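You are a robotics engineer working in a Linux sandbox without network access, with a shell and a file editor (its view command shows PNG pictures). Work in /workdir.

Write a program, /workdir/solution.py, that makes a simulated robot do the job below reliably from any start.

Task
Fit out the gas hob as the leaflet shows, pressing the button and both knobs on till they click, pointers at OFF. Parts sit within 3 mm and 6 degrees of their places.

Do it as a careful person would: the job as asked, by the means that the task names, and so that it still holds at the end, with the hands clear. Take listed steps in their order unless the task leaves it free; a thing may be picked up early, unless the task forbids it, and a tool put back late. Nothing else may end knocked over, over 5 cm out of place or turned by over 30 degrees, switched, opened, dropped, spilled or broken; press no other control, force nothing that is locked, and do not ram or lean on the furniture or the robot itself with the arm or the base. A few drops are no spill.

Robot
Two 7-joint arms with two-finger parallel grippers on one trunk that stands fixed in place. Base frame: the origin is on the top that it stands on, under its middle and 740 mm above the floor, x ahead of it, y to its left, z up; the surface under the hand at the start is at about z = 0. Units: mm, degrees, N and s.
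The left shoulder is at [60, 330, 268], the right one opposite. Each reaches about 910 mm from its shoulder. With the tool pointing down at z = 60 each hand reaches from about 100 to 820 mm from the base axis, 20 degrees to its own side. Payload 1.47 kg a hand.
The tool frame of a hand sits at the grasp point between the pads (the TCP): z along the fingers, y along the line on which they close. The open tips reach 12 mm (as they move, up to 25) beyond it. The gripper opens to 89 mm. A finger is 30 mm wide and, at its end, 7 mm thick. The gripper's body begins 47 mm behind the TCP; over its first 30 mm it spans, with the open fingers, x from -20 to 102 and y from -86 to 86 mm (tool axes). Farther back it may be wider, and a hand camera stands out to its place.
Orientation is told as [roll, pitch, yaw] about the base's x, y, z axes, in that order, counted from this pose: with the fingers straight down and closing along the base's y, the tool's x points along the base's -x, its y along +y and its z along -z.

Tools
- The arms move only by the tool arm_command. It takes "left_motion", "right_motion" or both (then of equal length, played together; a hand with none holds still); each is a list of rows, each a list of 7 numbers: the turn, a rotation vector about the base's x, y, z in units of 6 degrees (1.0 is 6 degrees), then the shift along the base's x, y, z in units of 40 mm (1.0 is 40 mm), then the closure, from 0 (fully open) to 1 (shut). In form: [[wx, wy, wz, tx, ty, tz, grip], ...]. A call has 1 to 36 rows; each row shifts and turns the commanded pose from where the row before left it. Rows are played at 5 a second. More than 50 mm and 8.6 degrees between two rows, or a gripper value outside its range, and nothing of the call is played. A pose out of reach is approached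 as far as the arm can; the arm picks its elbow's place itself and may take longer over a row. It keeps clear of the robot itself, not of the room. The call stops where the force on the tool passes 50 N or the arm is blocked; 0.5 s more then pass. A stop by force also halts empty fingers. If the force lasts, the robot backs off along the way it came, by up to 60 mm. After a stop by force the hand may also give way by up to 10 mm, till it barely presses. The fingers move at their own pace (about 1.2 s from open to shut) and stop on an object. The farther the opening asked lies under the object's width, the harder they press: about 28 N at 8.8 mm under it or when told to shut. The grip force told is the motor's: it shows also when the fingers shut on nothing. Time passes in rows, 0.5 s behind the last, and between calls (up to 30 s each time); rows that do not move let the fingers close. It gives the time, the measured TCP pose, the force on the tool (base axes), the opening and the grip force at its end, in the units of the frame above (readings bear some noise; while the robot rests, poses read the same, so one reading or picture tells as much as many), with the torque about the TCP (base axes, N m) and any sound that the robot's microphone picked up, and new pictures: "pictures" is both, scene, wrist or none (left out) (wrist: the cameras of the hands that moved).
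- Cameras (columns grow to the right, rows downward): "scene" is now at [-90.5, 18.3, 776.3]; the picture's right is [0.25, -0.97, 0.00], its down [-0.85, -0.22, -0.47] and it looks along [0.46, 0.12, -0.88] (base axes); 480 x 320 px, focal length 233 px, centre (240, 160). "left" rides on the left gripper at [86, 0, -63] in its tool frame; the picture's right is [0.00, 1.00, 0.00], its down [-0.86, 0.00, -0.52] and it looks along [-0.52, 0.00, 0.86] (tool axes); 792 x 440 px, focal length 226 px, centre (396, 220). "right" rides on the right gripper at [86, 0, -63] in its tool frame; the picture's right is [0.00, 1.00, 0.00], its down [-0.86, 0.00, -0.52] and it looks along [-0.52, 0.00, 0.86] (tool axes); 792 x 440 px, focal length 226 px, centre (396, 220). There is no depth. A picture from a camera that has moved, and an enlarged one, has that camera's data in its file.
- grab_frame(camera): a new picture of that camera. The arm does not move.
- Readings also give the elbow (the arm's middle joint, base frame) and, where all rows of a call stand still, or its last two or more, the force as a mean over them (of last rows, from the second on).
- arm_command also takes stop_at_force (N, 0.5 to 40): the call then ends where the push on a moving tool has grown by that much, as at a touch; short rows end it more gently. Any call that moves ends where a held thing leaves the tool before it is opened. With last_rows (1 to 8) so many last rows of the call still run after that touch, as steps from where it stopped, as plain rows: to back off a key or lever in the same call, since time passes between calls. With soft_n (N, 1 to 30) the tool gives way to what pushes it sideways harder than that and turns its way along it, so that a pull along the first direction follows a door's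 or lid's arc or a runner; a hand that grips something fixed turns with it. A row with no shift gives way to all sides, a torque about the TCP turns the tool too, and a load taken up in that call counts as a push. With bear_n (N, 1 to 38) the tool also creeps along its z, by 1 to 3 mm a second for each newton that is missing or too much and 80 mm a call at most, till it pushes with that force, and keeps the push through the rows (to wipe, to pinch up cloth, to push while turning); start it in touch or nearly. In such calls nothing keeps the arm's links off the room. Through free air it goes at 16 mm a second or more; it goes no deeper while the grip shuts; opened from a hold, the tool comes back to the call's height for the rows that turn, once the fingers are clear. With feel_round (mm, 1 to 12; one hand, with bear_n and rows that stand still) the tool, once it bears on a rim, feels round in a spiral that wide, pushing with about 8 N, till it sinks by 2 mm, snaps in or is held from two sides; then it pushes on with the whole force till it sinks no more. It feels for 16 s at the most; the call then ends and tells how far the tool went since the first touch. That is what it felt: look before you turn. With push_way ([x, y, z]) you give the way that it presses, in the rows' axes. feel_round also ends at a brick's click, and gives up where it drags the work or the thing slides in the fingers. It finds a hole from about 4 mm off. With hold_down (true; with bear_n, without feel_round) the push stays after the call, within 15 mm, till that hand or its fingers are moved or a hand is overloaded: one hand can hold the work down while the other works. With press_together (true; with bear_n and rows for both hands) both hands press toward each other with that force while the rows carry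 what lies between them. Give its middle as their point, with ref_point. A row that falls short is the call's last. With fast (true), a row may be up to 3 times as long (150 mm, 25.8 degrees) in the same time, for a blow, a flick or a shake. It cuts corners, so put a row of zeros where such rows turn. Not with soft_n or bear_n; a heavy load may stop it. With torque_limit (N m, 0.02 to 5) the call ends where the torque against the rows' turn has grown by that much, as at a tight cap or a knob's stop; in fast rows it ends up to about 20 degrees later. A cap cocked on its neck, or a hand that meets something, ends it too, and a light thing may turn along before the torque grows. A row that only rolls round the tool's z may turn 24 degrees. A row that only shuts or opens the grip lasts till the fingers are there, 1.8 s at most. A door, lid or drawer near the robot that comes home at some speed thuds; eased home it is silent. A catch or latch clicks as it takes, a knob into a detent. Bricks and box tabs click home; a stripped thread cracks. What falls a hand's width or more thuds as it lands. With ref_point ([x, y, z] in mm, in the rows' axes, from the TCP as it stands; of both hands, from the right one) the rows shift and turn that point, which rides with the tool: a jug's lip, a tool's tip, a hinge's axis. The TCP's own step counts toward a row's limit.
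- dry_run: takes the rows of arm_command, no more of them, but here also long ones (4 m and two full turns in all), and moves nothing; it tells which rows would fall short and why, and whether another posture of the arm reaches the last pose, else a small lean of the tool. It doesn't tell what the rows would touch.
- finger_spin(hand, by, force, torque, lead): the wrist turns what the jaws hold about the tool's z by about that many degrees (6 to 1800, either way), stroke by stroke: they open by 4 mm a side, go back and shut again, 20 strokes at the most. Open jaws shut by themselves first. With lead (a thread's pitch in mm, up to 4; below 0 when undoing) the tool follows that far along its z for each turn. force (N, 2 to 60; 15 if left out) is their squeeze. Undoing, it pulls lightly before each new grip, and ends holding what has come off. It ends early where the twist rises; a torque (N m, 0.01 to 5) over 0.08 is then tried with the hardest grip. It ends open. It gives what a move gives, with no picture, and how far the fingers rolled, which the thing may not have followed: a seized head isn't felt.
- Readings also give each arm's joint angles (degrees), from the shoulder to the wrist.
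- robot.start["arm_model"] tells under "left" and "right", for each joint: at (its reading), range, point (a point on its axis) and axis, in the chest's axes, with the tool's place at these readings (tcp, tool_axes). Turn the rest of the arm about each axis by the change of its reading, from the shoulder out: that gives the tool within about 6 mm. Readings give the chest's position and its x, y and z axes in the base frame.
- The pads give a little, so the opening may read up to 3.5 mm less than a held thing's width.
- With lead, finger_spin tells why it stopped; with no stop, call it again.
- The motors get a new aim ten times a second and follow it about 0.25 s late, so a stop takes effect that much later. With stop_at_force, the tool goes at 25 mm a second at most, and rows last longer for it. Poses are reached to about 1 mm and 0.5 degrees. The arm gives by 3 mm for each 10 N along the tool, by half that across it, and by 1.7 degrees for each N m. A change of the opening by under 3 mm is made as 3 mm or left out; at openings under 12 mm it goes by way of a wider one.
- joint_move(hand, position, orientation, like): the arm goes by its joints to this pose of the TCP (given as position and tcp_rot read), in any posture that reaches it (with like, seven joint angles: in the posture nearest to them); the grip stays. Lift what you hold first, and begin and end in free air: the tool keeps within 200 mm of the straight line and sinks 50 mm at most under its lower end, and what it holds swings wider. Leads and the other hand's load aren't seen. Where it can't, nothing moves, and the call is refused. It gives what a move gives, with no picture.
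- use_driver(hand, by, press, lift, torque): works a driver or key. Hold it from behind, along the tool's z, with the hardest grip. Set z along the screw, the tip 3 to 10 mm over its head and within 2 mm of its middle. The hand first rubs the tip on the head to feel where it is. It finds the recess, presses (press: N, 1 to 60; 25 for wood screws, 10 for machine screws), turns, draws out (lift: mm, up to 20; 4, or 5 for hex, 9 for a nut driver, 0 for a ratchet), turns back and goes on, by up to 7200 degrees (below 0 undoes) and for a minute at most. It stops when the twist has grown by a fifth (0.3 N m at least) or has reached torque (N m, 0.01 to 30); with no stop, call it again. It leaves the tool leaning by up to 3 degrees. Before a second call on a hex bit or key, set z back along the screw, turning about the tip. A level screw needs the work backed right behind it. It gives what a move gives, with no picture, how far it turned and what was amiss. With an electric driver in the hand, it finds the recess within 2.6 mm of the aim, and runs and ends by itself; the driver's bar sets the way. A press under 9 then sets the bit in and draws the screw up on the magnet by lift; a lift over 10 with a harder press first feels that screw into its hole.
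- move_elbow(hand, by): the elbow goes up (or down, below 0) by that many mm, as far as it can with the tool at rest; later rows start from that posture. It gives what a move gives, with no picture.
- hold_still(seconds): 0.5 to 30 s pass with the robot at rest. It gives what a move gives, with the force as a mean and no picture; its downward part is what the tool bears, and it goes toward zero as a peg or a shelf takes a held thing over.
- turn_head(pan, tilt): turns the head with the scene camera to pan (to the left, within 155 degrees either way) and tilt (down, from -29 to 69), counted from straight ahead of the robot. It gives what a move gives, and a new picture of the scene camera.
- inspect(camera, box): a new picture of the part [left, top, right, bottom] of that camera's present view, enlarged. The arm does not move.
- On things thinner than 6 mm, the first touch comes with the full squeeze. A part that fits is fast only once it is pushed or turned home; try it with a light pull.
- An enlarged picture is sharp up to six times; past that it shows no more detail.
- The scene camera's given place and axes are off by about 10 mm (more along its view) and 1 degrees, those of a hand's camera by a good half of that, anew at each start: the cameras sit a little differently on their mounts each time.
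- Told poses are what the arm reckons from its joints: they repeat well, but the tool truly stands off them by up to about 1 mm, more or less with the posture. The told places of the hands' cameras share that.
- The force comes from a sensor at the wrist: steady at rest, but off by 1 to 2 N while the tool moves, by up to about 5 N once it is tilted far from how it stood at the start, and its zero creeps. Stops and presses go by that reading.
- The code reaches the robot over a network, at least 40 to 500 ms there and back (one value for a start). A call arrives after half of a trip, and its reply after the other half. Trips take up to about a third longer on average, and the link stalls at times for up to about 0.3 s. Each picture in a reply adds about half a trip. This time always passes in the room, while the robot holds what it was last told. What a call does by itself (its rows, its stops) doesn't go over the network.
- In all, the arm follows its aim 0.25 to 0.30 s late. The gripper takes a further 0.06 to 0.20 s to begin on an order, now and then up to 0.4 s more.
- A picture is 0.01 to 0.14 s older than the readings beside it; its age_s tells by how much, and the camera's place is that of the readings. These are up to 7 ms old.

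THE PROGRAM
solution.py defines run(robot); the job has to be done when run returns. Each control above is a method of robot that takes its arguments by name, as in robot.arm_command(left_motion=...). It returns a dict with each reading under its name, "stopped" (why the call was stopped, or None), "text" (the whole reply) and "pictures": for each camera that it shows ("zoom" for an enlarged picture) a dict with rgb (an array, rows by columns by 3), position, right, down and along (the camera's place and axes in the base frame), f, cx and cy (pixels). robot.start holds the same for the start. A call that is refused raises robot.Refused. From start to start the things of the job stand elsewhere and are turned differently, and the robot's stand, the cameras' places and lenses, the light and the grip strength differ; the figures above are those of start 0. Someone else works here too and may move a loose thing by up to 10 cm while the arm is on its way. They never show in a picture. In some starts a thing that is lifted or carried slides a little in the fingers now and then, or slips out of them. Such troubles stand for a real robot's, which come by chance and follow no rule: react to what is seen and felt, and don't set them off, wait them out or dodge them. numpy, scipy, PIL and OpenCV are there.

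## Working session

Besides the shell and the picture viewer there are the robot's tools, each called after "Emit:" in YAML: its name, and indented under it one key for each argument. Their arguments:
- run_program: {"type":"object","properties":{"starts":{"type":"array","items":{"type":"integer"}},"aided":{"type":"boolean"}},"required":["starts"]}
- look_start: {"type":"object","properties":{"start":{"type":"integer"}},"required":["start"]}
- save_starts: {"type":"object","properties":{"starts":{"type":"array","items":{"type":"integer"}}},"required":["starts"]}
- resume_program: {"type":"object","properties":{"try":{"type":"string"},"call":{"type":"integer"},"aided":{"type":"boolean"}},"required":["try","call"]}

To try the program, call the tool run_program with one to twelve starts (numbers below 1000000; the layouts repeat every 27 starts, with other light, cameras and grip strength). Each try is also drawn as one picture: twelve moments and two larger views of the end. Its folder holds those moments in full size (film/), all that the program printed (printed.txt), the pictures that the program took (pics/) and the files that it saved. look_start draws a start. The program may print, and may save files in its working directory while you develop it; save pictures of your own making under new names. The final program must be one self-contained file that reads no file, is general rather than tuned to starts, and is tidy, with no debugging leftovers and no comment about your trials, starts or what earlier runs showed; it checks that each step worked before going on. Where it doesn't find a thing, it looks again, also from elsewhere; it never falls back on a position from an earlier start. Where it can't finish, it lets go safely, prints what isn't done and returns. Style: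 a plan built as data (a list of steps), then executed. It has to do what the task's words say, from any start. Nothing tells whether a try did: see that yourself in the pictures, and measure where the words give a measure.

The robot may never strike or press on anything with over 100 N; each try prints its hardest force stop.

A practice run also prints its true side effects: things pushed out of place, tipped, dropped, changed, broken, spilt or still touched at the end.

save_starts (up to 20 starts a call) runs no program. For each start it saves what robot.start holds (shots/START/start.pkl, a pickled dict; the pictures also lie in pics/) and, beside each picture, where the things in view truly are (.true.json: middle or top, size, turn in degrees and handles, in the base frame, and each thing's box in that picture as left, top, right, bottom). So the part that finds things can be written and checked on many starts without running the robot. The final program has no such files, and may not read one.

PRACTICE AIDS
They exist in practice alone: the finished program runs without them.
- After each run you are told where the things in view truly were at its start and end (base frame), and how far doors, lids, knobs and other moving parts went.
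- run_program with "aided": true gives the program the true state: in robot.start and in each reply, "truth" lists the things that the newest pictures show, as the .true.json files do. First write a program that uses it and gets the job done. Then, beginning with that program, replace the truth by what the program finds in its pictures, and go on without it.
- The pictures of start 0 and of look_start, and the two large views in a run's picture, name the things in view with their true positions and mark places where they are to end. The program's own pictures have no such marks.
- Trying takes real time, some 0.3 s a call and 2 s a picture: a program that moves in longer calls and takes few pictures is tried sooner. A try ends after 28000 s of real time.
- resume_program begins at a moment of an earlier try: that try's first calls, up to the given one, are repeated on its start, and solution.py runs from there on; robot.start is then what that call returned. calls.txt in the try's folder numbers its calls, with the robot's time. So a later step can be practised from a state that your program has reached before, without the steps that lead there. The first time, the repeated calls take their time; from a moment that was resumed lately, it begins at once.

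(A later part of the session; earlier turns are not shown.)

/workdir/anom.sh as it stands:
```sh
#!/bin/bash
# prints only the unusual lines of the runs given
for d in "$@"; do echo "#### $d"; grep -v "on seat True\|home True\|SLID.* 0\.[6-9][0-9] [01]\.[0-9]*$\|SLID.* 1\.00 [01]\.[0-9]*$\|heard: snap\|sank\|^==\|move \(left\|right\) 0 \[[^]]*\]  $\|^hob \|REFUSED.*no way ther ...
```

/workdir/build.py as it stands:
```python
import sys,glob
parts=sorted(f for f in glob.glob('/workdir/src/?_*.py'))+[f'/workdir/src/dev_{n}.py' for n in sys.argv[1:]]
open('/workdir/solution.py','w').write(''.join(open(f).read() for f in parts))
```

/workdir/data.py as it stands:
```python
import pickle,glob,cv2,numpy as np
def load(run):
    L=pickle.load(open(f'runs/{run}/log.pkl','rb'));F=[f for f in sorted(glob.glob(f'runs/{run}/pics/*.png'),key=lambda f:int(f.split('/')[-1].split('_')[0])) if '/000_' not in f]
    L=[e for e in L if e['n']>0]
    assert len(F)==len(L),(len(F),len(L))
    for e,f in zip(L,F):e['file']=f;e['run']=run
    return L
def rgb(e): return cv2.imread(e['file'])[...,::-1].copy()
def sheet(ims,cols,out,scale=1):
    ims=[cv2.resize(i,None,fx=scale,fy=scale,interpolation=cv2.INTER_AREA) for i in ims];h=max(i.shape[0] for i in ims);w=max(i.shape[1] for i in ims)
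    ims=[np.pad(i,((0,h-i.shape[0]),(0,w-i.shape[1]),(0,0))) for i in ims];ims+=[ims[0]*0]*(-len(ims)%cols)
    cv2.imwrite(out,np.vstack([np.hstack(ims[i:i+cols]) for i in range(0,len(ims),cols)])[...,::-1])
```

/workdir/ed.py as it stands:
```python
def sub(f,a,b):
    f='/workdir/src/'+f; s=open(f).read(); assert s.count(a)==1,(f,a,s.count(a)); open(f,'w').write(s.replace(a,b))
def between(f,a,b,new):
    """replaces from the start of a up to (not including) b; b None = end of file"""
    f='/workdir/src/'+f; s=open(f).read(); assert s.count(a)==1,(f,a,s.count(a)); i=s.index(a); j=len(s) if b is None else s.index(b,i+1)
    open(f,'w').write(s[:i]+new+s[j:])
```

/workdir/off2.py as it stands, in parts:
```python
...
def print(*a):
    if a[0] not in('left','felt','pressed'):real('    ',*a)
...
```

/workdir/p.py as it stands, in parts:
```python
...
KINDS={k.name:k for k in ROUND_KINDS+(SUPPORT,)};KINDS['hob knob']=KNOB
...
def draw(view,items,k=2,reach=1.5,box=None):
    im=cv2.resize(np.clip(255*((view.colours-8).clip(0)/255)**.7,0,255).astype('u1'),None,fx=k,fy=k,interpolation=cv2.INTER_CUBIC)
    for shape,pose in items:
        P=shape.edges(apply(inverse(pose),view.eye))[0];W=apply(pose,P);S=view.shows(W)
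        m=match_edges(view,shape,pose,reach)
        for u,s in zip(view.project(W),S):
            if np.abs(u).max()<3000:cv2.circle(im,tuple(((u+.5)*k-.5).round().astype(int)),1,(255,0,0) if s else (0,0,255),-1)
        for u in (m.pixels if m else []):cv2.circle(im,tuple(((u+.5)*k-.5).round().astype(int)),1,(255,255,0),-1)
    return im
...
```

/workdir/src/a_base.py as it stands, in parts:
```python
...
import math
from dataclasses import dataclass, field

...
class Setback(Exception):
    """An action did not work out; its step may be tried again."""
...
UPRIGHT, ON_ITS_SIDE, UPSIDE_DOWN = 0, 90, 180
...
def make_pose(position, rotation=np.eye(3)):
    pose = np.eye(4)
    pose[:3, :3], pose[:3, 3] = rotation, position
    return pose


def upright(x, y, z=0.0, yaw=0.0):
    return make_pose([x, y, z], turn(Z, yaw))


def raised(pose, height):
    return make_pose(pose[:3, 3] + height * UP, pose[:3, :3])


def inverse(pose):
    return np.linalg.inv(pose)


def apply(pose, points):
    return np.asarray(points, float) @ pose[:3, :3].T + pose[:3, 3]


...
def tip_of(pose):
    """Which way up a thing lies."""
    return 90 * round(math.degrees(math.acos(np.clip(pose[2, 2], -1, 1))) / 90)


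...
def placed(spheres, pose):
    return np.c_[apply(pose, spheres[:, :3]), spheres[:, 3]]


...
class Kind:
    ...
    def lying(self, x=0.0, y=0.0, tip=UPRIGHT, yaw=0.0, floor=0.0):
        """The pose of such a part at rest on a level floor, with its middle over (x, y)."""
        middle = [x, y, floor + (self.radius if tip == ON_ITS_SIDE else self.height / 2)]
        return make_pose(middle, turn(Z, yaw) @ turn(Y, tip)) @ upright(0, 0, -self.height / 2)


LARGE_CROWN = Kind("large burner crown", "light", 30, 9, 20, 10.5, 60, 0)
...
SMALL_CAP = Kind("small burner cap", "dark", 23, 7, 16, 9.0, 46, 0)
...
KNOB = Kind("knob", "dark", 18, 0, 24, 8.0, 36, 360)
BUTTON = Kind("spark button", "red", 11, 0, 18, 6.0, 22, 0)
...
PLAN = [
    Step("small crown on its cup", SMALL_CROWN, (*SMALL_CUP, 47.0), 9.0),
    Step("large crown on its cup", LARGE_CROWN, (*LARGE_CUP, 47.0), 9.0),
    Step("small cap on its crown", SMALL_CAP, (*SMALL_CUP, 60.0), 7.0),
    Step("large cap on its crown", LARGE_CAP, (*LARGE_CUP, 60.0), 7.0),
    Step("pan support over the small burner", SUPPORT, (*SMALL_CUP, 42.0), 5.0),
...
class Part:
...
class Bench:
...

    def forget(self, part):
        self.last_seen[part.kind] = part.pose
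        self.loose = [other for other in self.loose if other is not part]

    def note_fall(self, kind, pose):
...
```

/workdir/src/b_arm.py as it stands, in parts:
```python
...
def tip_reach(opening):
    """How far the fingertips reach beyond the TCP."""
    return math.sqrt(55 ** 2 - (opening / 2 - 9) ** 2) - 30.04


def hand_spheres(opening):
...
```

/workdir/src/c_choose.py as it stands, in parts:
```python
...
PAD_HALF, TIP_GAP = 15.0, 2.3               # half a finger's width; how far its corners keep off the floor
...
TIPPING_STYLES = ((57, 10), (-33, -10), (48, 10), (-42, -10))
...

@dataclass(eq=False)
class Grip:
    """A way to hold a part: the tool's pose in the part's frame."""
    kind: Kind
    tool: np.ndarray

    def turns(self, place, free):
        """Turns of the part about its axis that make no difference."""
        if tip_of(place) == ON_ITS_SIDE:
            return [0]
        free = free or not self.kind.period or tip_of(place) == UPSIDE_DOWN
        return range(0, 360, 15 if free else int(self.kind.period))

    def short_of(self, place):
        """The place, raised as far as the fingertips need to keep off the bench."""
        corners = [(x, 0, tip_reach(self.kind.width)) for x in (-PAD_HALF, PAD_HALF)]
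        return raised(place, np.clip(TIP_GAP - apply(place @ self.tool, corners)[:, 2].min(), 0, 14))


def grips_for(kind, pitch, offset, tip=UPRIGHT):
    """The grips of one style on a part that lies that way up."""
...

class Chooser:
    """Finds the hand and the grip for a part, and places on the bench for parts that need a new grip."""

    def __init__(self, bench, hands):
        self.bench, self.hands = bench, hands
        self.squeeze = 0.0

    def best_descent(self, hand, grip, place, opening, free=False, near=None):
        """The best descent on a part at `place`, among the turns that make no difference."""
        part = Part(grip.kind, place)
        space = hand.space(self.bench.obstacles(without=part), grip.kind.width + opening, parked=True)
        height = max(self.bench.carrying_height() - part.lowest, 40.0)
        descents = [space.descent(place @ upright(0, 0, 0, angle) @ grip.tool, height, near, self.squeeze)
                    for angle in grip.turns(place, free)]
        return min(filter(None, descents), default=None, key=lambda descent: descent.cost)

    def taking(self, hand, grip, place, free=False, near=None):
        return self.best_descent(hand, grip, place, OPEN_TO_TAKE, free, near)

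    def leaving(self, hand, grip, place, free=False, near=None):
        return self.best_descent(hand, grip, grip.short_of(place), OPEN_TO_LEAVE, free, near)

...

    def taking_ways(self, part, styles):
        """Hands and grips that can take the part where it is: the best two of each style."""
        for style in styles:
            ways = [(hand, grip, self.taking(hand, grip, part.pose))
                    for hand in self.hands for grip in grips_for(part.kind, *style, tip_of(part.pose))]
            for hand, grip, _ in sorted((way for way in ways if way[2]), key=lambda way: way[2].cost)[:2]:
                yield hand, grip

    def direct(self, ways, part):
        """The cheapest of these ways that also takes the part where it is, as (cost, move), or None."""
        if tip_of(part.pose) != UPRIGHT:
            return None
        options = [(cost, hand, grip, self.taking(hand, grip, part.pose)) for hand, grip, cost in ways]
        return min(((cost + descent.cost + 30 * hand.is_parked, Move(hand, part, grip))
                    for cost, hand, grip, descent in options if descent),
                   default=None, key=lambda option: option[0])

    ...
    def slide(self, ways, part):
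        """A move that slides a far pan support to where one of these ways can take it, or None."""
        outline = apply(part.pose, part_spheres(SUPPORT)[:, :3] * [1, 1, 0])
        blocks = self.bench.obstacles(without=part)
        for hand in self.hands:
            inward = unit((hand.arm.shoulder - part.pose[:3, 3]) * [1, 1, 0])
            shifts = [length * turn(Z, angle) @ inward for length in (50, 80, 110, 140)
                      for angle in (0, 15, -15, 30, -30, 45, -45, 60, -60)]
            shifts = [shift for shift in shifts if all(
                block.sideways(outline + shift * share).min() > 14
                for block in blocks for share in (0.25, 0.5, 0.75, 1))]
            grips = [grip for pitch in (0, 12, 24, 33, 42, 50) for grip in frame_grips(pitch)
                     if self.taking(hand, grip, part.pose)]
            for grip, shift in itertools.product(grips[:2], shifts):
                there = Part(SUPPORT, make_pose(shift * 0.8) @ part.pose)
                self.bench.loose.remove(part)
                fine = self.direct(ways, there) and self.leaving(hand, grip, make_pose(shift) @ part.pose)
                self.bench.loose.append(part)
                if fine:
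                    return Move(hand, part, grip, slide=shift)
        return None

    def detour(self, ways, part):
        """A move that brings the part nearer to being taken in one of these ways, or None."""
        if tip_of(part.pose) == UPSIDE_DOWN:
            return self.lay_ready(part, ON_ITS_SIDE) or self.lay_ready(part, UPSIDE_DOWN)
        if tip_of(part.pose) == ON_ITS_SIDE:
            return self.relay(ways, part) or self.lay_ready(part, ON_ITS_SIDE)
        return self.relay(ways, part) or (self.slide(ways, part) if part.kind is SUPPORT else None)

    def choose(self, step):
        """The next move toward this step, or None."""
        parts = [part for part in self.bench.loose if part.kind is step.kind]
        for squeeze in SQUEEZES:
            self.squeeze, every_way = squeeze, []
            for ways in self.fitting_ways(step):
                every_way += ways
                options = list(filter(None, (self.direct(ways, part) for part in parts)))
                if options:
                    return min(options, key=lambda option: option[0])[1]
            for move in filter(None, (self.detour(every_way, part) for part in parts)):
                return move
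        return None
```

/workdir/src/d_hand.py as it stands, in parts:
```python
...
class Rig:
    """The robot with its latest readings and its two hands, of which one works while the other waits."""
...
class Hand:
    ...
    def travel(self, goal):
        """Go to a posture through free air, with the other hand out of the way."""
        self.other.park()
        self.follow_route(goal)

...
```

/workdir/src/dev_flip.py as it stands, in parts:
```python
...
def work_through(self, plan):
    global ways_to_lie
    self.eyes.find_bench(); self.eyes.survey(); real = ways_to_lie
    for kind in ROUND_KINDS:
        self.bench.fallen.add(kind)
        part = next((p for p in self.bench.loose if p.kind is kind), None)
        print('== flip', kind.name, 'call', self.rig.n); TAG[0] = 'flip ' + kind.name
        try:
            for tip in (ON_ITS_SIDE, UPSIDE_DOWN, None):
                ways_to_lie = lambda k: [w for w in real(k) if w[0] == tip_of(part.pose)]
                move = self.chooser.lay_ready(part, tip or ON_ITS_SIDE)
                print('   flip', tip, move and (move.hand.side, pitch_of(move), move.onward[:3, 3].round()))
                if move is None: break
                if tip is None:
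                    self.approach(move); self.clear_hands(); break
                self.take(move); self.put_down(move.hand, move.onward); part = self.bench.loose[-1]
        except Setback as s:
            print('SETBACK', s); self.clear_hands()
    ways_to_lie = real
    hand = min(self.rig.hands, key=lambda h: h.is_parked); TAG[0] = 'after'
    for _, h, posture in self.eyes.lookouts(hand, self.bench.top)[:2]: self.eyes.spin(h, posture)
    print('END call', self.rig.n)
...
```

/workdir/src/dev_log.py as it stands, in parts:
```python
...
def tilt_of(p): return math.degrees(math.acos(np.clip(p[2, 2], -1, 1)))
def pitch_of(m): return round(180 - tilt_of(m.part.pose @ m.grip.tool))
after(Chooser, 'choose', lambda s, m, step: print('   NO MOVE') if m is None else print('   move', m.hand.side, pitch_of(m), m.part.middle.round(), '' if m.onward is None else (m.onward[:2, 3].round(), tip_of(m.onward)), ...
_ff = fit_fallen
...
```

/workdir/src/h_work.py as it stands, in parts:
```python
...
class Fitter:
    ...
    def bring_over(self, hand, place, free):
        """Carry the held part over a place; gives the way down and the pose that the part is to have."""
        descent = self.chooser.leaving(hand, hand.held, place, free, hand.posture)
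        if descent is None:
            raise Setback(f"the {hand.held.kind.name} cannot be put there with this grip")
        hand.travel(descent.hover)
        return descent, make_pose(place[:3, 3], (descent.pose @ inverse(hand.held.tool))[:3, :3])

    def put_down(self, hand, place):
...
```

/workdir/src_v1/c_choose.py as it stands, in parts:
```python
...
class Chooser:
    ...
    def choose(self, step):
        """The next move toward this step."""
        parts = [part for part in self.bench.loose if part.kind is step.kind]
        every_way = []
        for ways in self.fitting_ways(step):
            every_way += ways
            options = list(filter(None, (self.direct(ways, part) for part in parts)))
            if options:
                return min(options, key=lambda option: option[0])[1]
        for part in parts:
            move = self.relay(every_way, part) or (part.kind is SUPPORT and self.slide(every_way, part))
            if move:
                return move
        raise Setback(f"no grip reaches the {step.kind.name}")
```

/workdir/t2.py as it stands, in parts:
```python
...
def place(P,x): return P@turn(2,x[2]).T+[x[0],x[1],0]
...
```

Emit:
run_program:
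  starts: [0,3]
  aided: true

```text
start 0: the program ran to its end; ended at 437 s after 251 calls; force stops 0; side effects: none; picture: runs/024_start0/film.png
truly, at the start (base frame, mm): gas hob middle [306.0, 206.0, 33.0], turned -89.0 degrees; large burner crown middle [173.0, 491.0, 10.0], turned -77.0 degrees; large burner cap middle [315.0, 646.0, 8.0], turned 74.0 degrees; pan support middle [492.0, 572.0, 24.0], turned 42.0 degrees; small burner crown middle [127.0, -104.0, 10.0], turned 141.0 degrees; small burner cap middle [113.0, -200.0, 8.0], turned -56.0 degrees; pan support middle [399.0, -222.0, 24.0], turned 4.0 degrees; hob knob middle [393.0, -72.0, 12.0], turned 6.0 degrees; spark button middle [234.0, -216.0, 9.0], turned 167.0 degrees; gas hob leaflet middle [661.0, 216.0, 133.0], turned -90.0 degrees
truly, at the end (base frame, mm): gas hob middle [306.0, 206.0, 33.0], turned -89.0 degrees; large burner crown middle [262.0, 519.0, 10.0], turned -119.0 degrees; pan support middle [492.0, 572.0, 24.0], turned 42.0 degrees; small burner crown middle [215.0, -115.0, 10.0], turned 91.0 degrees; small burner cap middle [328.0, -391.0, 8.0], turned -147.0 degrees; pan support middle [399.0, -222.0, 24.0], turned 4.0 degrees; hob knob middle [526.0, -70.0, 12.0], turned -49.0 degrees; spark button middle [435.0, -386.0, 9.0], turned 106.0 degrees

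start 3: the program ran to its end; ended at 365 s after 185 calls; force stops 0; side effects: none; picture: runs/024_start3/film.png
truly, at the start (base frame, mm): gas hob middle [324.0, 105.0, 33.0], turned -86.0 degrees; large burner cap middle [56.0, 133.0, 8.0], turned 143.0 degrees; pan support middle [487.0, 480.0, 24.0], turned -148.0 degrees; small burner crown middle [93.0, -127.0, 10.0], turned -85.0 degrees; small burner cap middle [218.0, -255.0, 8.0], turned -90.0 degrees; pan support middle [482.0, -246.0, 24.0], turned 110.0 degrees; hob knob middle [156.0, 258.0, 12.0], turned -71.0 degrees; hob knob middle [332.0, -268.0, 12.0], turned -31.0 degrees; spark button middle [239.0, -200.0, 9.0], turned -22.0 degrees; gas hob leaflet middle [659.0, 106.0, 133.0], turned -91.0 degrees
truly, at the end (base frame, mm): gas hob middle [324.0, 105.0, 33.0], turned -86.0 degrees; large burner cap middle [109.0, 149.0, 8.0], turned -81.0 degrees; pan support middle [487.0, 480.0, 24.0], turned -148.0 degrees; small burner crown middle [158.0, -166.0, 10.0], turned -75.0 degrees; small burner cap middle [342.0, -401.0, 8.0], turned -135.0 degrees; pan support middle [482.0, -246.0, 24.0], turned 110.0 degrees; hob knob middle [156.0, 258.0, 12.0], turned -71.0 degrees; hob knob middle [332.0, -268.0, 12.0], turned -31.0 degrees; spark button middle [230.0, -232.0, 9.0], turned 67.0 degrees; gas hob leaflet middle [659.0, 106.0, 133.0], turned -91.0 degrees
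```

```bash
cd /workdir && W=200 ./anom.sh runs/024_*
```

```text
#### runs/024_start0
   flip 90 ('left', 33, array([260., 507.,  30.]))
   fallen pic 18 1 [173. 491.  10.] tilt 0 0.90;
      truth [([173.0, 491.0, 10.0], 0, -77.0)]
   fallen pic 20 1 [173. 491.  10.] tilt 0 0.81;
      truth [([173.0, 491.0, 10.0], 0, -77.0)]
SETBACK the large burner crown cannot be put there with this grip
   flip 90 ('right', 33, array([ 223., -115.,   23.]))
   fallen pic 24 1 [ 127. -105.   10.] tilt 0 0.91;
      truth [([127.0, -104.0, 10.0], 0, 141.0)]
   fallen pic 26 1 [ 127. -105.   10.] tilt 0 0.87;
      truth [([127.0, -104.0, 10.0], 0, 141.0)]
SETBACK the small burner crown cannot be put there with this grip
   flip 90 ('left', 33, array([321., 652.,  30.]))
   fallen pic 30 1 [315. 646.   8.] tilt 0 1.00;
      truth [([315.0, 646.0, 8.0], 0, 74.0)]
   fallen pic 32 1 [315. 646.   8.] tilt 0 1.00;
      truth [([315.0, 646.0, 8.0], 0, 74.0)]
   SLID pic 33 [-1.3  1.1 -2.8] tilt 4.9 0.39 0.94
SETBACK the large burner cap does not sit well in the fingers
   flip 90 ('right', 33, array([ 324., -384.,   23.]))
   fallen pic 35 1 [ 113. -200.    8.] tilt 0 0.96;
      truth [([113.0, -200.0, 8.0], 0, -56.0)]
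   fallen pic 37 1 [ 113. -201.    8.] tilt 0 0.98;
      truth [([113.0, -200.0, 8.0], 0, -56.0)]
SETBACK the small burner cap cannot be put there with this grip
   flip 90 ('right', 48, array([516., -63.,  18.]))
   fallen pic 41 1 [392. -72.  12.] tilt 0 1.00;
      truth [([393.0, -72.0, 12.0], 0, 6.0)]
   fallen pic 43 1 [392. -72.  12.] tilt 0 1.00;
      truth [([393.0, -72.0, 12.0], 0, 6.0)]
   flip 180 ('left', 48, array([526., -69.,  24.]))
   fallen pic 47 1 [527. -65.  18.] tilt 90 1.00;
      truth [([527.0, -66.0, 18.0], 90, -120.0)]
   fallen pic 49 1 [527. -65.  18.] tilt 90 1.00;
      truth [([527.0, -66.0, 18.0], 90, -120.0)]
   flip None ('right', 57, array([538., -69.,  18.]))
   fallen pic 51 1 [526. -71.  12.] tilt 180 1.00;
      truth [([526.0, -70.0, 12.0], 180, -49.0)]
   fallen pic 53 1 [526. -71.  12.] tilt 180 1.00;
      truth [([526.0, -70.0, 12.0], 180, -49.0)]
   flip 90 ('right', 33, array([ 428., -380.,   11.]))
   fallen pic 55 1 [ 234. -216.    9.] tilt 0 1.00;
      truth [([234.0, -216.0, 9.0], 0, 167.0)]
   fallen pic 57 1 [ 234. -217.    9.] tilt 0 1.00;
      truth [([234.0, -216.0, 9.0], 0, 167.0)]
SETBACK the spark button cannot be put there with this grip
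END call 251
Not done: small crown on its cup; large crown on its cup; small cap on its crown; large cap on its crown; pan support over the small burner; pan support over the large burner; rear knob, pointer at OF
real s 527 cpu 29
#### runs/024_start3
   flip 90 ('left', 33, array([153., 566.,  30.]))
   fallen pic 18 1 [ 99. 459.  10.] tilt 0 0.89;
      truth [([100.0, 460.0, 10.0], 0, -64.0)]
   fallen pic 20 1 [ 99. 457.  10.] tilt 0 0.78;
      truth [([100.0, 460.0, 10.0], 0, -64.0)]
SETBACK the large burner crown cannot be put there with this grip
   flip 90 ('left', 33, array([ 149., -160.,   23.]))
   fallen pic 24 1 [  92. -126.   10.] tilt 0 0.87;
      truth [([93.0, -127.0, 10.0], 0, -85.0)]
   fallen pic 26 1 [  92. -125.   10.] tilt 0 0.91;
      truth [([93.0, -127.0, 10.0], 0, -85.0)]
SETBACK the small burner crown cannot be put there with this grip
   flip 90 ('right', 33, array([117., 149.,  30.]))
   fallen pic 30 1 [ 56. 133.   8.] tilt 0 0.91;
      truth [([56.0, 133.0, 8.0], 0, 143.0)]
   fallen pic 32 1 [ 55. 133.   8.] tilt 0 0.98;
      truth [([56.0, 133.0, 8.0], 0, 143.0)]
SETBACK the large burner cap cannot be put there with this grip
   flip 90 ('right', 33, array([ 337., -360.,   23.]))
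   fallen pic 36 1 [ 217. -255.    8.] tilt 0 0.96;
      truth [([218.0, -255.0, 8.0], 0, -90.0)]
   fallen pic 38 1 [ 217. -256.    8.] tilt 0 1.00;
      truth [([218.0, -255.0, 8.0], 0, -90.0)]
SETBACK the small burner cap cannot be put there with this grip
   flip 90 None
   flip 90 ('left', 33, array([ 308., -194.,   11.]))
   fallen pic 42 1 [ 239. -199.    9.] tilt 0 1.00;
      truth [([239.0, -200.0, 9.0], 0, -22.0)]
   fallen pic 44 1 [ 239. -198.    9.] tilt 0 1.00;
      truth [([239.0, -200.0, 9.0], 0, -22.0)]
SETBACK the spark button cannot be put there with this grip
END call 185
Not done: small crown on its cup; large crown on its cup; small cap on its crown; large cap on its crown; pan support over the small burner; pan support over the large burner; rear knob, pointer at OF
real s 424 cpu 25
```

```bash
cd /workdir && cat > x.py <<'EOF'
from ed import *
sub('c_choose.py','''        if tip_of(place) == ON_ITS_SIDE:
            return [0]
''','''        if tip_of(place) == ON_ITS_SIDE:
            jaws_level = math.degrees(math.atan2(*self.tool[:2, 1]))
            return [jaws_level, jaws_level + 180]
''')
EOF
python3 x.py && sed -i 's/P=shape.edges(apply(inverse(pose),view.eye))\[0\]/P=shape.edges(pose,view.eye)[0]/' p.py && python3 build.py log flip && cat > x.py <<'EOF'
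from data import *
L=load('024_start0')
g=lambda i:(255*(rgb(L[i])/255.)**.6).astype('u1')
sheet([g(i) for i in (20,33,47,49,51,53)],3,'v/a.png',.55)
EOF
python3 x.py
```

```text
(no output)
```

View /workdir/v/a.png

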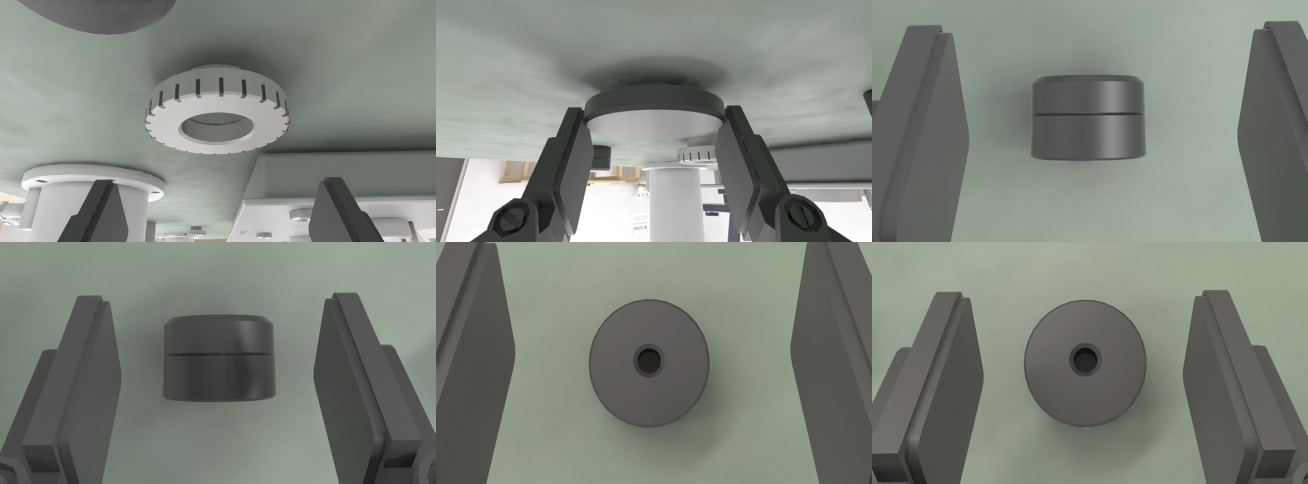

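Emit:
run_program:
  starts: [0,3]
  aided: true

```text
start 0: the program ran to its end; ended at 430 s after 247 calls; force stops 0; side effects: none; picture: runs/025_start0/film.png
truly, at the start (base frame, mm): gas hob middle [306.0, 206.0, 33.0], turned -89.0 degrees; large burner crown middle [173.0, 491.0, 10.0], turned -77.0 degrees; large burner cap middle [315.0, 646.0, 8.0], turned 74.0 degrees; pan support middle [492.0, 572.0, 24.0], turned 42.0 degrees; small burner crown middle [127.0, -104.0, 10.0], turned 141.0 degrees; small burner cap middle [113.0, -200.0, 8.0], turned -56.0 degrees; pan support middle [399.0, -222.0, 24.0], turned 4.0 degrees; hob knob middle [393.0, -72.0, 12.0], turned 6.0 degrees; spark button middle [234.0, -216.0, 9.0], turned 167.0 degrees; gas hob leaflet middle [661.0, 216.0, 133.0], turned -90.0 degrees
truly, at the end (base frame, mm): gas hob middle [306.0, 206.0, 33.0], turned -89.0 degrees; large burner crown middle [257.0, 519.0, 30.0], turned 149.0 degrees; large burner cap middle [310.0, 668.0, 30.0], turned 150.0 degrees; pan support middle [492.0, 572.0, 24.0], turned 42.0 degrees; small burner crown middle [176.0, -119.0, 22.0], turned 31.0 degrees; small burner cap middle [327.0, -397.0, 23.0], turned -90.0 degrees; pan support middle [399.0, -222.0, 24.0], turned 4.0 degrees; hob knob middle [527.0, -70.0, 12.0], turned -10.0 degrees; spark button middle [216.0, -222.0, 9.0], turned 152.0 degrees

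start 3: the program ran to its end; ended at 392 s after 196 calls; force stops 0; side effects: none; picture: runs/025_start3/film.png
truly, at the start (base frame, mm): gas hob middle [324.0, 105.0, 33.0], turned -86.0 degrees; large burner cap middle [56.0, 133.0, 8.0], turned 143.0 degrees; pan support middle [487.0, 480.0, 24.0], turned -148.0 degrees; small burner crown middle [93.0, -127.0, 10.0], turned -85.0 degrees; small burner cap middle [218.0, -255.0, 8.0], turned -90.0 degrees; pan support middle [482.0, -246.0, 24.0], turned 110.0 degrees; hob knob middle [156.0, 258.0, 12.0], turned -71.0 degrees; hob knob middle [332.0, -268.0, 12.0], turned -31.0 degrees; spark button middle [239.0, -200.0, 9.0], turned -22.0 degrees; gas hob leaflet middle [659.0, 106.0, 133.0], turned -91.0 degrees
truly, at the end (base frame, mm): gas hob middle [324.0, 105.0, 33.0], turned -86.0 degrees; large burner cap middle [115.0, 155.0, 30.0], turned -153.0 degrees; pan support middle [487.0, 480.0, 24.0], turned -148.0 degrees; small burner crown middle [155.0, -167.0, 22.0], turned 58.0 degrees; small burner cap middle [156.0, -164.0, 67.0], turned -120.0 degrees; pan support middle [482.0, -246.0, 24.0], turned 110.0 degrees; hob knob middle [156.0, 258.0, 12.0], turned -71.0 degrees; hob knob middle [332.0, -268.0, 12.0], turned -31.0 degrees; spark button middle [229.0, -230.0, 9.0], turned -8.0 degrees; gas hob leaflet middle [659.0, 106.0, 133.0], turned -91.0 degrees
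```

```bash
cd /workdir && W=200 ./anom.sh runs/025_* | grep -v "tilt 0 \|, 0, "
```

```text
#### runs/025_start0
   flip 90 ('left', 57, array([255., 508.,  30.]))
   flip 180 None
   flip 90 ('left', 57, array([ 173., -108.,   23.]))
   flip 180 None
   flip 90 ('left', 57, array([321., 652.,  30.]))
   flip 180 None
   flip 90 ('right', 57, array([ 320., -391.,   23.]))
   flip 180 None
   flip 90 ('right', 48, array([516., -63.,  18.]))
   flip 180 ('left', 48, array([527., -69.,  24.]))
   fallen pic 48 1 [525. -70.  18.] tilt 90 1.00; [525. -70.  17.] tilt 89 0.77;
      truth [([526.0, -71.0, 18.0], 90, 60.0)]
   fallen pic 50 1 [525. -70.  18.] tilt 90 1.00; [525. -70.  17.] tilt 89 0.90;
      truth [([526.0, -71.0, 18.0], 90, 60.0)]
   flip None ('right', 57, array([539., -69.,  18.]))
   fallen pic 52 1 [528. -70.  12.] tilt 180 1.00;
      truth [([527.0, -70.0, 12.0], 180, -10.0)]
   fallen pic 54 1 [528. -70.  12.] tilt 180 1.00;
      truth [([527.0, -70.0, 12.0], 180, -10.0)]
   flip 90 ('left', 33, array([ 214., -263.,   11.]))
SETBACK the spark button cannot be put there with this grip
END call 247
Not done: small crown on its cup; large crown on its cup; small cap on its crown; large cap on its crown; pan support over the small burner; pan support over the large burner; rear knob, pointer at OF
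real s 530 cpu 25
#### runs/025_start3
   flip 90 ('left', 57, array([157., 563.,  30.]))
   flip 180 None
   flip 90 ('left', 57, array([ 148., -159.,   23.]))
   flip 180 ('right', 121, array([ 340., -367.,   20.]))
   fallen pic 30 1
SETBACK the small burner crown is no longer where it was
   flip 90 ('right', 57, array([105., 156.,  30.]))
   flip 180 None
   flip 90 ('left', 57, array([ 150., -160.,   23.]))
   flip 180 None
   flip 90 None
   flip 90 ('left', 33, array([ 257., -235.,   11.]))
SETBACK the spark button cannot be put there with this grip
END call 196
Not done: small crown on its cup; large crown on its cup; small cap on its crown; large cap on its crown; pan support over the small burner; pan support over the large burner; rear knob, pointer at OF
real s 451 cpu 20
```

```bash
cd /workdir && cat > x.py <<'EOF'
from ed import *
sub('c_choose.py','''            jaws_level = math.degrees(math.atan2(*self.tool[:2, 1]))
            return [jaws_level, jaws_level + 180]
''','''            jaws_plumb = math.degrees(math.atan2(*self.tool[:2, 1]) - math.atan2(*place[2, :2]))
            return [jaws_plumb - 90, jaws_plumb + 90]
''')
sub('c_choose.py','''        """The place, raised as far as the fingertips need to keep off the bench."""
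        corners = [(x, 0, tip_reach(self.kind.width)) for x in (-PAD_HALF, PAD_HALF)]
        return raised(place, np.clip(TIP_GAP - apply(place @ self.tool, corners)[:, 2].min(), 0, 14))
''','''        """The place, raised as far as the hand needs to keep off the bench."""
        spheres = placed(hand_spheres(self.kind.width), place @ self.tool)
        return raised(place, np.clip(TIP_GAP - (spheres[:, 2] - spheres[:, 3]).min(), 0, 14))
''')
sub('h_work.py','''        descent = self.chooser.leaving(hand, hand.held, place, free, hand.posture)
        if descent is None:
            raise Setback(f"the {hand.held.kind.name} cannot be put there with this grip")
        hand.travel(descent.hover)
        return descent, make_pose(place[:3, 3], (descent.pose @ inverse(hand.held.tool))[:3, :3])
''','''        for short in (0, 3):
            descent = self.chooser.leaving(hand, hand.held, raised(place, short), free, hand.posture)
            if descent:
                hand.travel(descent.hover)
                return descent, make_pose(place[:3, 3], (descent.pose @ inverse(hand.held.tool))[:3, :3])
        raise Setback(f"the {hand.held.kind.name} cannot be put there with this grip")
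''')
EOF
python3 x.py && python3 build.py log flip
```

```text
(no output)
```

Emit:
run_program:
  starts: [0,3]
  aided: true

```text
start 0: the program ran to its end; ended at 401 s after 231 calls; force stops 0; side effects: none; picture: runs/026_start0/film.png
truly, at the start (base frame, mm): gas hob middle [306.0, 206.0, 33.0], turned -89.0 degrees; large burner crown middle [173.0, 491.0, 10.0], turned -77.0 degrees; large burner cap middle [315.0, 646.0, 8.0], turned 74.0 degrees; pan support middle [492.0, 572.0, 24.0], turned 42.0 degrees; small burner crown middle [127.0, -104.0, 10.0], turned 141.0 degrees; small burner cap middle [113.0, -200.0, 8.0], turned -56.0 degrees; pan support middle [399.0, -222.0, 24.0], turned 4.0 degrees; hob knob middle [393.0, -72.0, 12.0], turned 6.0 degrees; spark button middle [234.0, -216.0, 9.0], turned 167.0 degrees; gas hob leaflet middle [661.0, 216.0, 133.0], turned -90.0 degrees
truly, at the end (base frame, mm): gas hob middle [306.0, 206.0, 33.0], turned -89.0 degrees; large burner crown middle [261.0, 518.0, 30.0], turned 151.0 degrees; large burner cap middle [334.0, 654.0, 30.0], turned -31.0 degrees; pan support middle [492.0, 572.0, 24.0], turned 42.0 degrees; small burner crown middle [195.0, -109.0, 22.0], turned -151.0 degrees; small burner cap middle [134.0, -152.0, 8.0], turned -95.0 degrees; pan support middle [399.0, -222.0, 24.0], turned 4.0 degrees; hob knob middle [151.0, 583.0, 18.0], turned -30.0 degrees; hob knob middle [393.0, -72.0, 12.0], turned 6.0 degrees; spark button middle [272.0, -104.0, 9.0], turned -34.0 degrees

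start 3: the program ran to its end; ended at 351 s after 171 calls; force stops 0; side effects: none; picture: runs/026_start3/film.png
truly, at the start (base frame, mm): gas hob middle [324.0, 105.0, 33.0], turned -86.0 degrees; large burner cap middle [56.0, 133.0, 8.0], turned 143.0 degrees; pan support middle [487.0, 480.0, 24.0], turned -148.0 degrees; small burner crown middle [93.0, -127.0, 10.0], turned -85.0 degrees; small burner cap middle [218.0, -255.0, 8.0], turned -90.0 degrees; pan support middle [482.0, -246.0, 24.0], turned 110.0 degrees; hob knob middle [156.0, 258.0, 12.0], turned -71.0 degrees; hob knob middle [332.0, -268.0, 12.0], turned -31.0 degrees; spark button middle [239.0, -200.0, 9.0], turned -22.0 degrees; gas hob leaflet middle [659.0, 106.0, 133.0], turned -91.0 degrees
truly, at the end (base frame, mm): gas hob middle [324.0, 105.0, 33.0], turned -86.0 degrees; large burner cap middle [84.0, 194.0, 8.0], turned -111.0 degrees; pan support middle [487.0, 480.0, 24.0], turned -148.0 degrees; small burner crown middle [157.0, -165.0, 22.0], turned 31.0 degrees; small burner cap middle [225.0, -222.0, 23.0], turned -61.0 degrees; pan support middle [482.0, -246.0, 24.0], turned 110.0 degrees; hob knob middle [156.0, 258.0, 12.0], turned -71.0 degrees; hob knob middle [332.0, -268.0, 12.0], turned -31.0 degrees; spark button middle [239.0, -200.0, 9.0], turned -22.0 degrees; gas hob leaflet middle [659.0, 106.0, 133.0], turned -91.0 degrees
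```

```bash
cd /workdir && W=200 ./anom.sh runs/026_* | grep -v "tilt 0 \|, 0, "
```

```text
#### runs/026_start0
   flip 90 ('left', 57, array([255., 507.,  30.]))
   flip 180 None
   flip 90 ('left', 57, array([ 173., -109.,   23.]))
   flip 180 ('left', 146, array([ 178., -117.,   20.]))
SETBACK the small burner crown is no longer where it was
   flip 90 ('left', 57, array([321., 652.,  30.]))
   flip 180 None
   flip 90 ('left', 57, array([ 136., -154.,   23.]))
   flip 180 ('left', 144, array([ 144., -154.,   16.]))
   fallen pic 43 1 [ 151. -154.   23.] tilt 90 0.98; [ 146. -154.   23.] tilt 90 0.98;
      truth [([145.0, -154.0, 23.0], 90, 91.0)]
   fallen pic 45 1 [ 150. -154.   23.] tilt 90 1.00; [ 145. -154.   23.] tilt 90 1.00;
      truth [([145.0, -154.0, 23.0], 90, 91.0)]
   fallen pic 47 1 [ 149. -154.   23.] tilt 90 0.96; [ 150. -154.   22.] tilt 84 0.84;
      truth [([145.0, -154.0, 23.0], 90, 91.0)]
   flip None ('left', 57, array([ 151., -158.,   23.]))
SETBACK the small burner cap is no longer where it was
   flip 90 ('left', 57, array([147., 572.,  18.]))
   flip 180 None
   flip 90 ('right', 57, array([ 240., -119.,   11.]))
   flip 180 None
END call 231
Not done: small crown on its cup; large crown on its cup; small cap on its crown; large cap on its crown; pan support over the small burner; pan support over the large burner; rear knob, pointer at OF
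real s 512 cpu 32
#### runs/026_start3
   flip 90 ('left', 57, array([157., 563.,  30.]))
   flip 180 None
   flip 90 ('left', 57, array([ 152., -155.,   23.]))
   flip 180 ('right', 134, array([ 342., -402.,   20.]))
   fallen pic 30 1
SETBACK the small burner crown is no longer where it was
   flip 90 ('right', 57, array([105., 156.,  30.]))
   flip 180 None
   flip 90 ('left', 57, array([ 223., -235.,   23.]))
   flip 180 None
      2    flip 90 None
END call 171
Not done: small crown on its cup; large crown on its cup; small cap on its crown; large cap on its crown; pan support over the small burner; pan support over the large burner; rear knob, pointer at OF
real s 408 cpu 24
```

```bash
cd /workdir && cat >> p.py <<'EOF'
class FakeRobot:
    class Refused(Exception): pass
    def __init__(s,n): s.start=pickle.load(open(f'shots/{n}/start.pkl','rb'))
def bench_of(e):
    b=Bench(*e['top'],e['hob'],e['leaflet']);b.loose=[Part(KINDS[n],p) for n,p in e['loose']];b.fitted=[PLAN[i] for i in e['fitted']];return b
def world(run,i):
    e=pickle.load(open(f'runs/{run}/log.pkl','rb'))[i];b=bench_of(e);rig=Rig(FakeRobot(0),b);return b,rig,Chooser(b,rig.hands)
def tilt_of(p): return math.degrees(math.acos(np.clip(p[2,2],-1,1)))
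EOF
cat > x.py <<'EOF'
from p import *
b,rig,ch=world('026_start0',19)
b.loose=[]
h=rig.hands[0]
for kind in (LARGE_CROWN,SMALL_CAP,KNOB,BUTTON):
  for yaw in (0,60,120,180,240,300):
    part=Part(kind,kind.lying(330,580,90,yaw));out=[]
    for st in TIPPING_STYLES:
        for g in grips_for(kind,*st,90):
            t=ch.taking(h,g,part.pose)
            res=[]
            for tip in (0,180):
                pl=kind.lying(330,580,tip);l=ch.leaving(h,g,pl,free=True)
                if l:res.append(f'{tip}^{(g.short_of(pl)-pl)[2,3]:.0f}')
            out.append(f"{st[0]}:{'T' if t else '-'}{res}")
    print(kind.name,yaw,*out)
EOF
python3 x.py
```

```text
large burner crown 0 57:T['0^1'] 57:T['180^10'] -33:T['0^5'] -33:T['180^14'] 48:T['0^6'] 48:T['180^14'] -42:T['0^4'] -42:T['180^13']
large burner crown 60 57:T['0^1'] 57:T['180^10'] -33:T['0^5'] -33:T['180^14'] 48:T['0^6'] 48:-['180^14'] -42:T['0^4'] -42:T['180^13']
large burner crown 120 57:T['0^1'] 57:T['180^10'] -33:T['0^5'] -33:T['180^14'] 48:T['0^6'] 48:T['180^14'] -42:T['0^4'] -42:T['180^13']
large burner crown 180 57:T['0^1'] 57:T['180^10'] -33:T['0^5'] -33:T['180^14'] 48:T['0^6'] 48:T['180^14'] -42:T['0^4'] -42:T['180^13']
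large burner crown 240 57:T['0^1'] 57:T['180^10'] -33:T['0^5'] -33:T['180^14'] 48:-['0^6'] 48:T['180^14'] -42:T['0^4'] -42:T['180^13']
large burner crown 300 57:T['0^1'] 57:T['180^10'] -33:T['0^5'] -33:T['180^14'] 48:T['0^6'] 48:T['180^14'] -42:T['0^4'] -42:T['180^13']
small burner cap 0 57:T['0^4'] 57:T['180^11'] -33:T['0^8'] -33:T['180^14'] 48:T['0^7'] 48:T['180^14'] -42:T['0^7'] -42:T['180^14']
small burner cap 60 57:T['0^4'] 57:T['180^11'] -33:T['0^8'] -33:T['180^14'] 48:T['0^7'] 48:-['180^14'] -42:T['0^7'] -42:T['180^14']
small burner cap 120 57:T['0^4'] 57:T['180^11'] -33:T['0^8'] -33:T['180^14'] 48:T['0^7'] 48:T['180^14'] -42:T['0^7'] -42:T['180^14']
small burner cap 180 57:T['0^4'] 57:T['180^11'] -33:T['0^8'] -33:T['180^14'] 48:T['0^7'] 48:T['180^14'] -42:T['0^7'] -42:T['180^14']
small burner cap 240 57:T['0^4'] 57:T['180^11'] -33:T['0^8'] -33:T['180^14'] 48:-['0^7'] 48:T['180^14'] -42:T['0^7'] -42:T['180^14']
small burner cap 300 57:T['0^4'] 57:T['180^11'] -33:T['0^8'] -33:T['180^14'] 48:T['0^7'] 48:T['180^14'] -42:T['0^7'] -42:T['180^14']
knob 0 57:T['0^4'] 57:T['180^4'] -33:T['0^8'] -33:T['180^8'] 48:T['0^6'] 48:T['180^6'] -42:T['0^6'] -42:T['180^6']
knob 60 57:T['0^4'] 57:T['180^4'] -33:T['0^8'] -33:T['180^8'] 48:T['0^6'] 48:T['180^6'] -42:T['0^6'] -42:T['180^6']
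knob 120 57:T['0^4'] 57:T['180^4'] -33:T['0^8'] -33:T['180^8'] 48:T['0^6'] 48:T['180^6'] -42:T['0^6'] -42:T['180^6']
knob 180 57:T['0^4'] 57:T['180^4'] -33:T['0^8'] -33:T['180^8'] 48:T['0^6'] 48:T['180^6'] -42:T['0^6'] -42:T['180^6']
knob 240 57:T['0^4'] 57:T['180^4'] -33:T['0^8'] -33:T['180^8'] 48:T['0^6'] 48:T['180^6'] -42:T['0^6'] -42:T['180^6']
knob 300 57:T['0^4'] 57:T['180^4'] -33:T['0^8'] -33:T['180^8'] 48:T['0^6'] 48:T['180^6'] -42:T['0^6'] -42:T['180^6']
spark button 0 57:T['0^7'] 57:T['180^7'] -33:T['0^11'] -33:T['180^11'] 48:T['0^9'] 48:T['180^9'] -42:T['0^9'] -42:T['180^9']
spark button 60 57:T['0^7'] 57:T['180^7'] -33:T['0^11'] -33:T['180^11'] 48:T['0^9'] 48:T['180^9'] -42:T['0^9'] -42:T['180^9']
spark button 120 57:T['0^7'] 57:T['180^7'] -33:T['0^11'] -33:T['180^11'] 48:T['0^9'] 48:T['180^9'] -42:T['0^9'] -42:T['180^9']
spark button 180 57:T['0^7'] 57:T['180^7'] -33:T['0^11'] -33:T['180^11'] 48:T['0^9'] 48:T['180^9'] -42:T['0^9'] -42:T['180^9']
spark button 240 57:T['0^7'] 57:T['180^7'] -33:T['0^11'] -33:T['180^11'] 48:T['0^9'] 48:T['180^9'] -42:T['0^9'] -42:T['180^9']
spark button 300 57:T['0^7'] 57:T['180^7'] -33:T['0^11'] -33:T['180^11'] 48:T['0^9'] 48:T['180^9'] -42:T['0^9'] -42:T['180^9']
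```

```bash
cd /workdir && cat > x.py <<'EOF'
from data import *
A=load('026_start0');B=load('026_start3');C=load('025_start3')
g=lambda e:(255*(rgb(e)/255.)**.7).astype('u1')
print([(i,e['by'][:2]) for i,e in enumerate(A) if 46<i<52])
sheet([g(e) for e in (B[30],C[30],A[43],A[47],A[48],A[29])],3,'v/a.png',.6)
EOF
python3 x.py
```

```text
[(47, ['zoomed', 'measure_loose']), (48, ['wide', 'measure_loose']), (49, ['wide', 'measure_loose']), (50, ['zoomed', 'measure_loose']), (51, ['wide', 'measure_loose'])]
```

View /workdir/v/a.png

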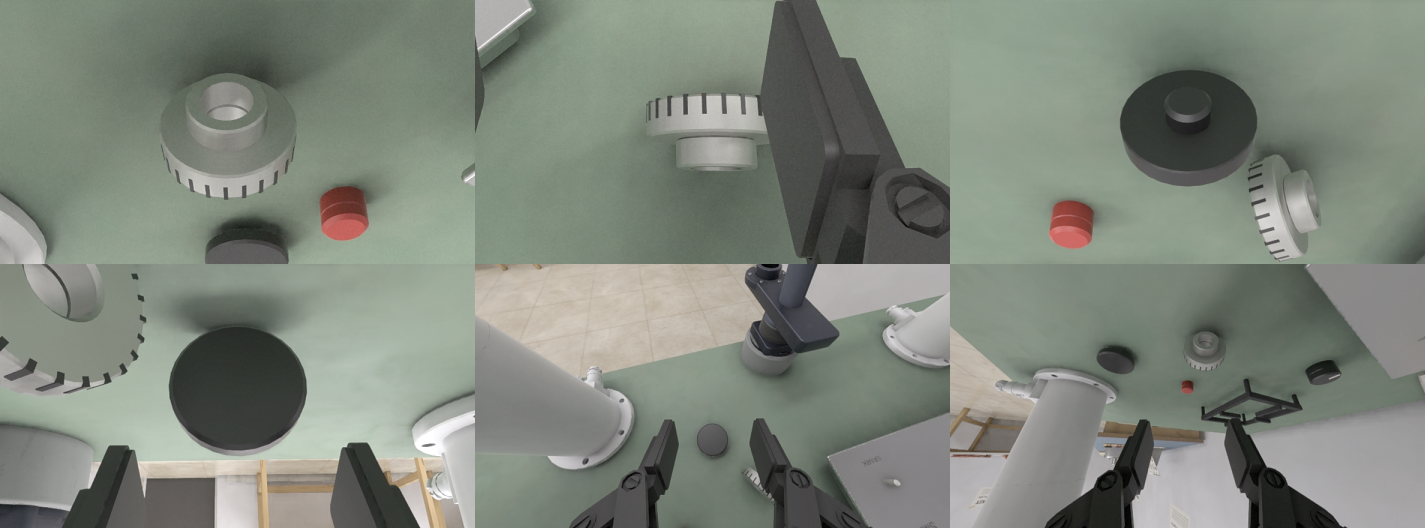

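```bash
cd /workdir && cat > x.py <<'EOF'
from ed import *
c='c_choose.py'
sub('a_base.py','from dataclasses import dataclass, field','from dataclasses import dataclass, field, replace')
between(c,'class Chooser:','    def best_descent','''@dataclass
class Chooser:
    """Finds the hand and the grip for a part, and places on the bench for parts that need a new grip."""
    bench: Bench
    hands: list
    squeeze: float = 0.0

''')
between(c,'    def taking_ways(','    def direct(','''    def taking_ways(self, part, styles):
        """Hands and grips that can take the part where it is: the best few of each style."""
        for style in styles:
            ways = [(hand, grip, self.taking(hand, grip, part.pose))
                    for hand in self.hands for grip in grips_for(part.kind, *style, tip_of(part.pose))]
            for hand, grip, _ in sorted((way for way in ways if way[2]), key=lambda way: way[2].cost)[:4]:
                yield hand, grip

''')
sub(c,'''                self.bench.loose.remove(part)
                fine = self.direct(ways, there) and self.leaving(hand, grip, make_pose(shift) @ part.pose)
                self.bench.loose.append(part)
                if fine:
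''','''                if self.direct(ways, there) and self.leaving(hand, grip, make_pose(shift) @ part.pose):
''')
sub(c,'''            for move in filter(None, (self.detour(every_way, part) for part in parts)):
                return move
''','''            for part in parts:
                move = replace(self, bench=self.bench.less(part)).detour(every_way, part)
                if move:
                    return move
''')
sub('a_base.py','''    def forget(self, part):
        self.last_seen[part.kind] = part.pose
        self.loose = [other for other in self.loose if other is not part]
''','''    def less(self, part):
        """The bench as it will be once that part is taken up."""
        return replace(self, loose=[other for other in self.loose if other is not part])

    def forget(self, part):
        self.last_seen[part.kind], self.loose = part.pose, self.less(part).loose
''')
sub('dev_flip.py','self.chooser.lay_ready','replace(self.chooser, bench=self.bench.less(part)).lay_ready')
sub('dev_log.py',"def pitch_of(m): return round(180 - tilt_of(m.part.pose @ m.grip.tool))","def pitch_of(m):\n    t = min((m.part.pose @ upright(0, 0, 0, a) @ m.grip.tool for a in m.grip.turns(m.part.pose, False)), key=lambda t: t[2, 2]); return round(math.degrees(math.asin(t[2, 0])))")
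EOF
python3 x.py && python3 build.py log && python3 -c "import solution"
```

```text
(no output)
```

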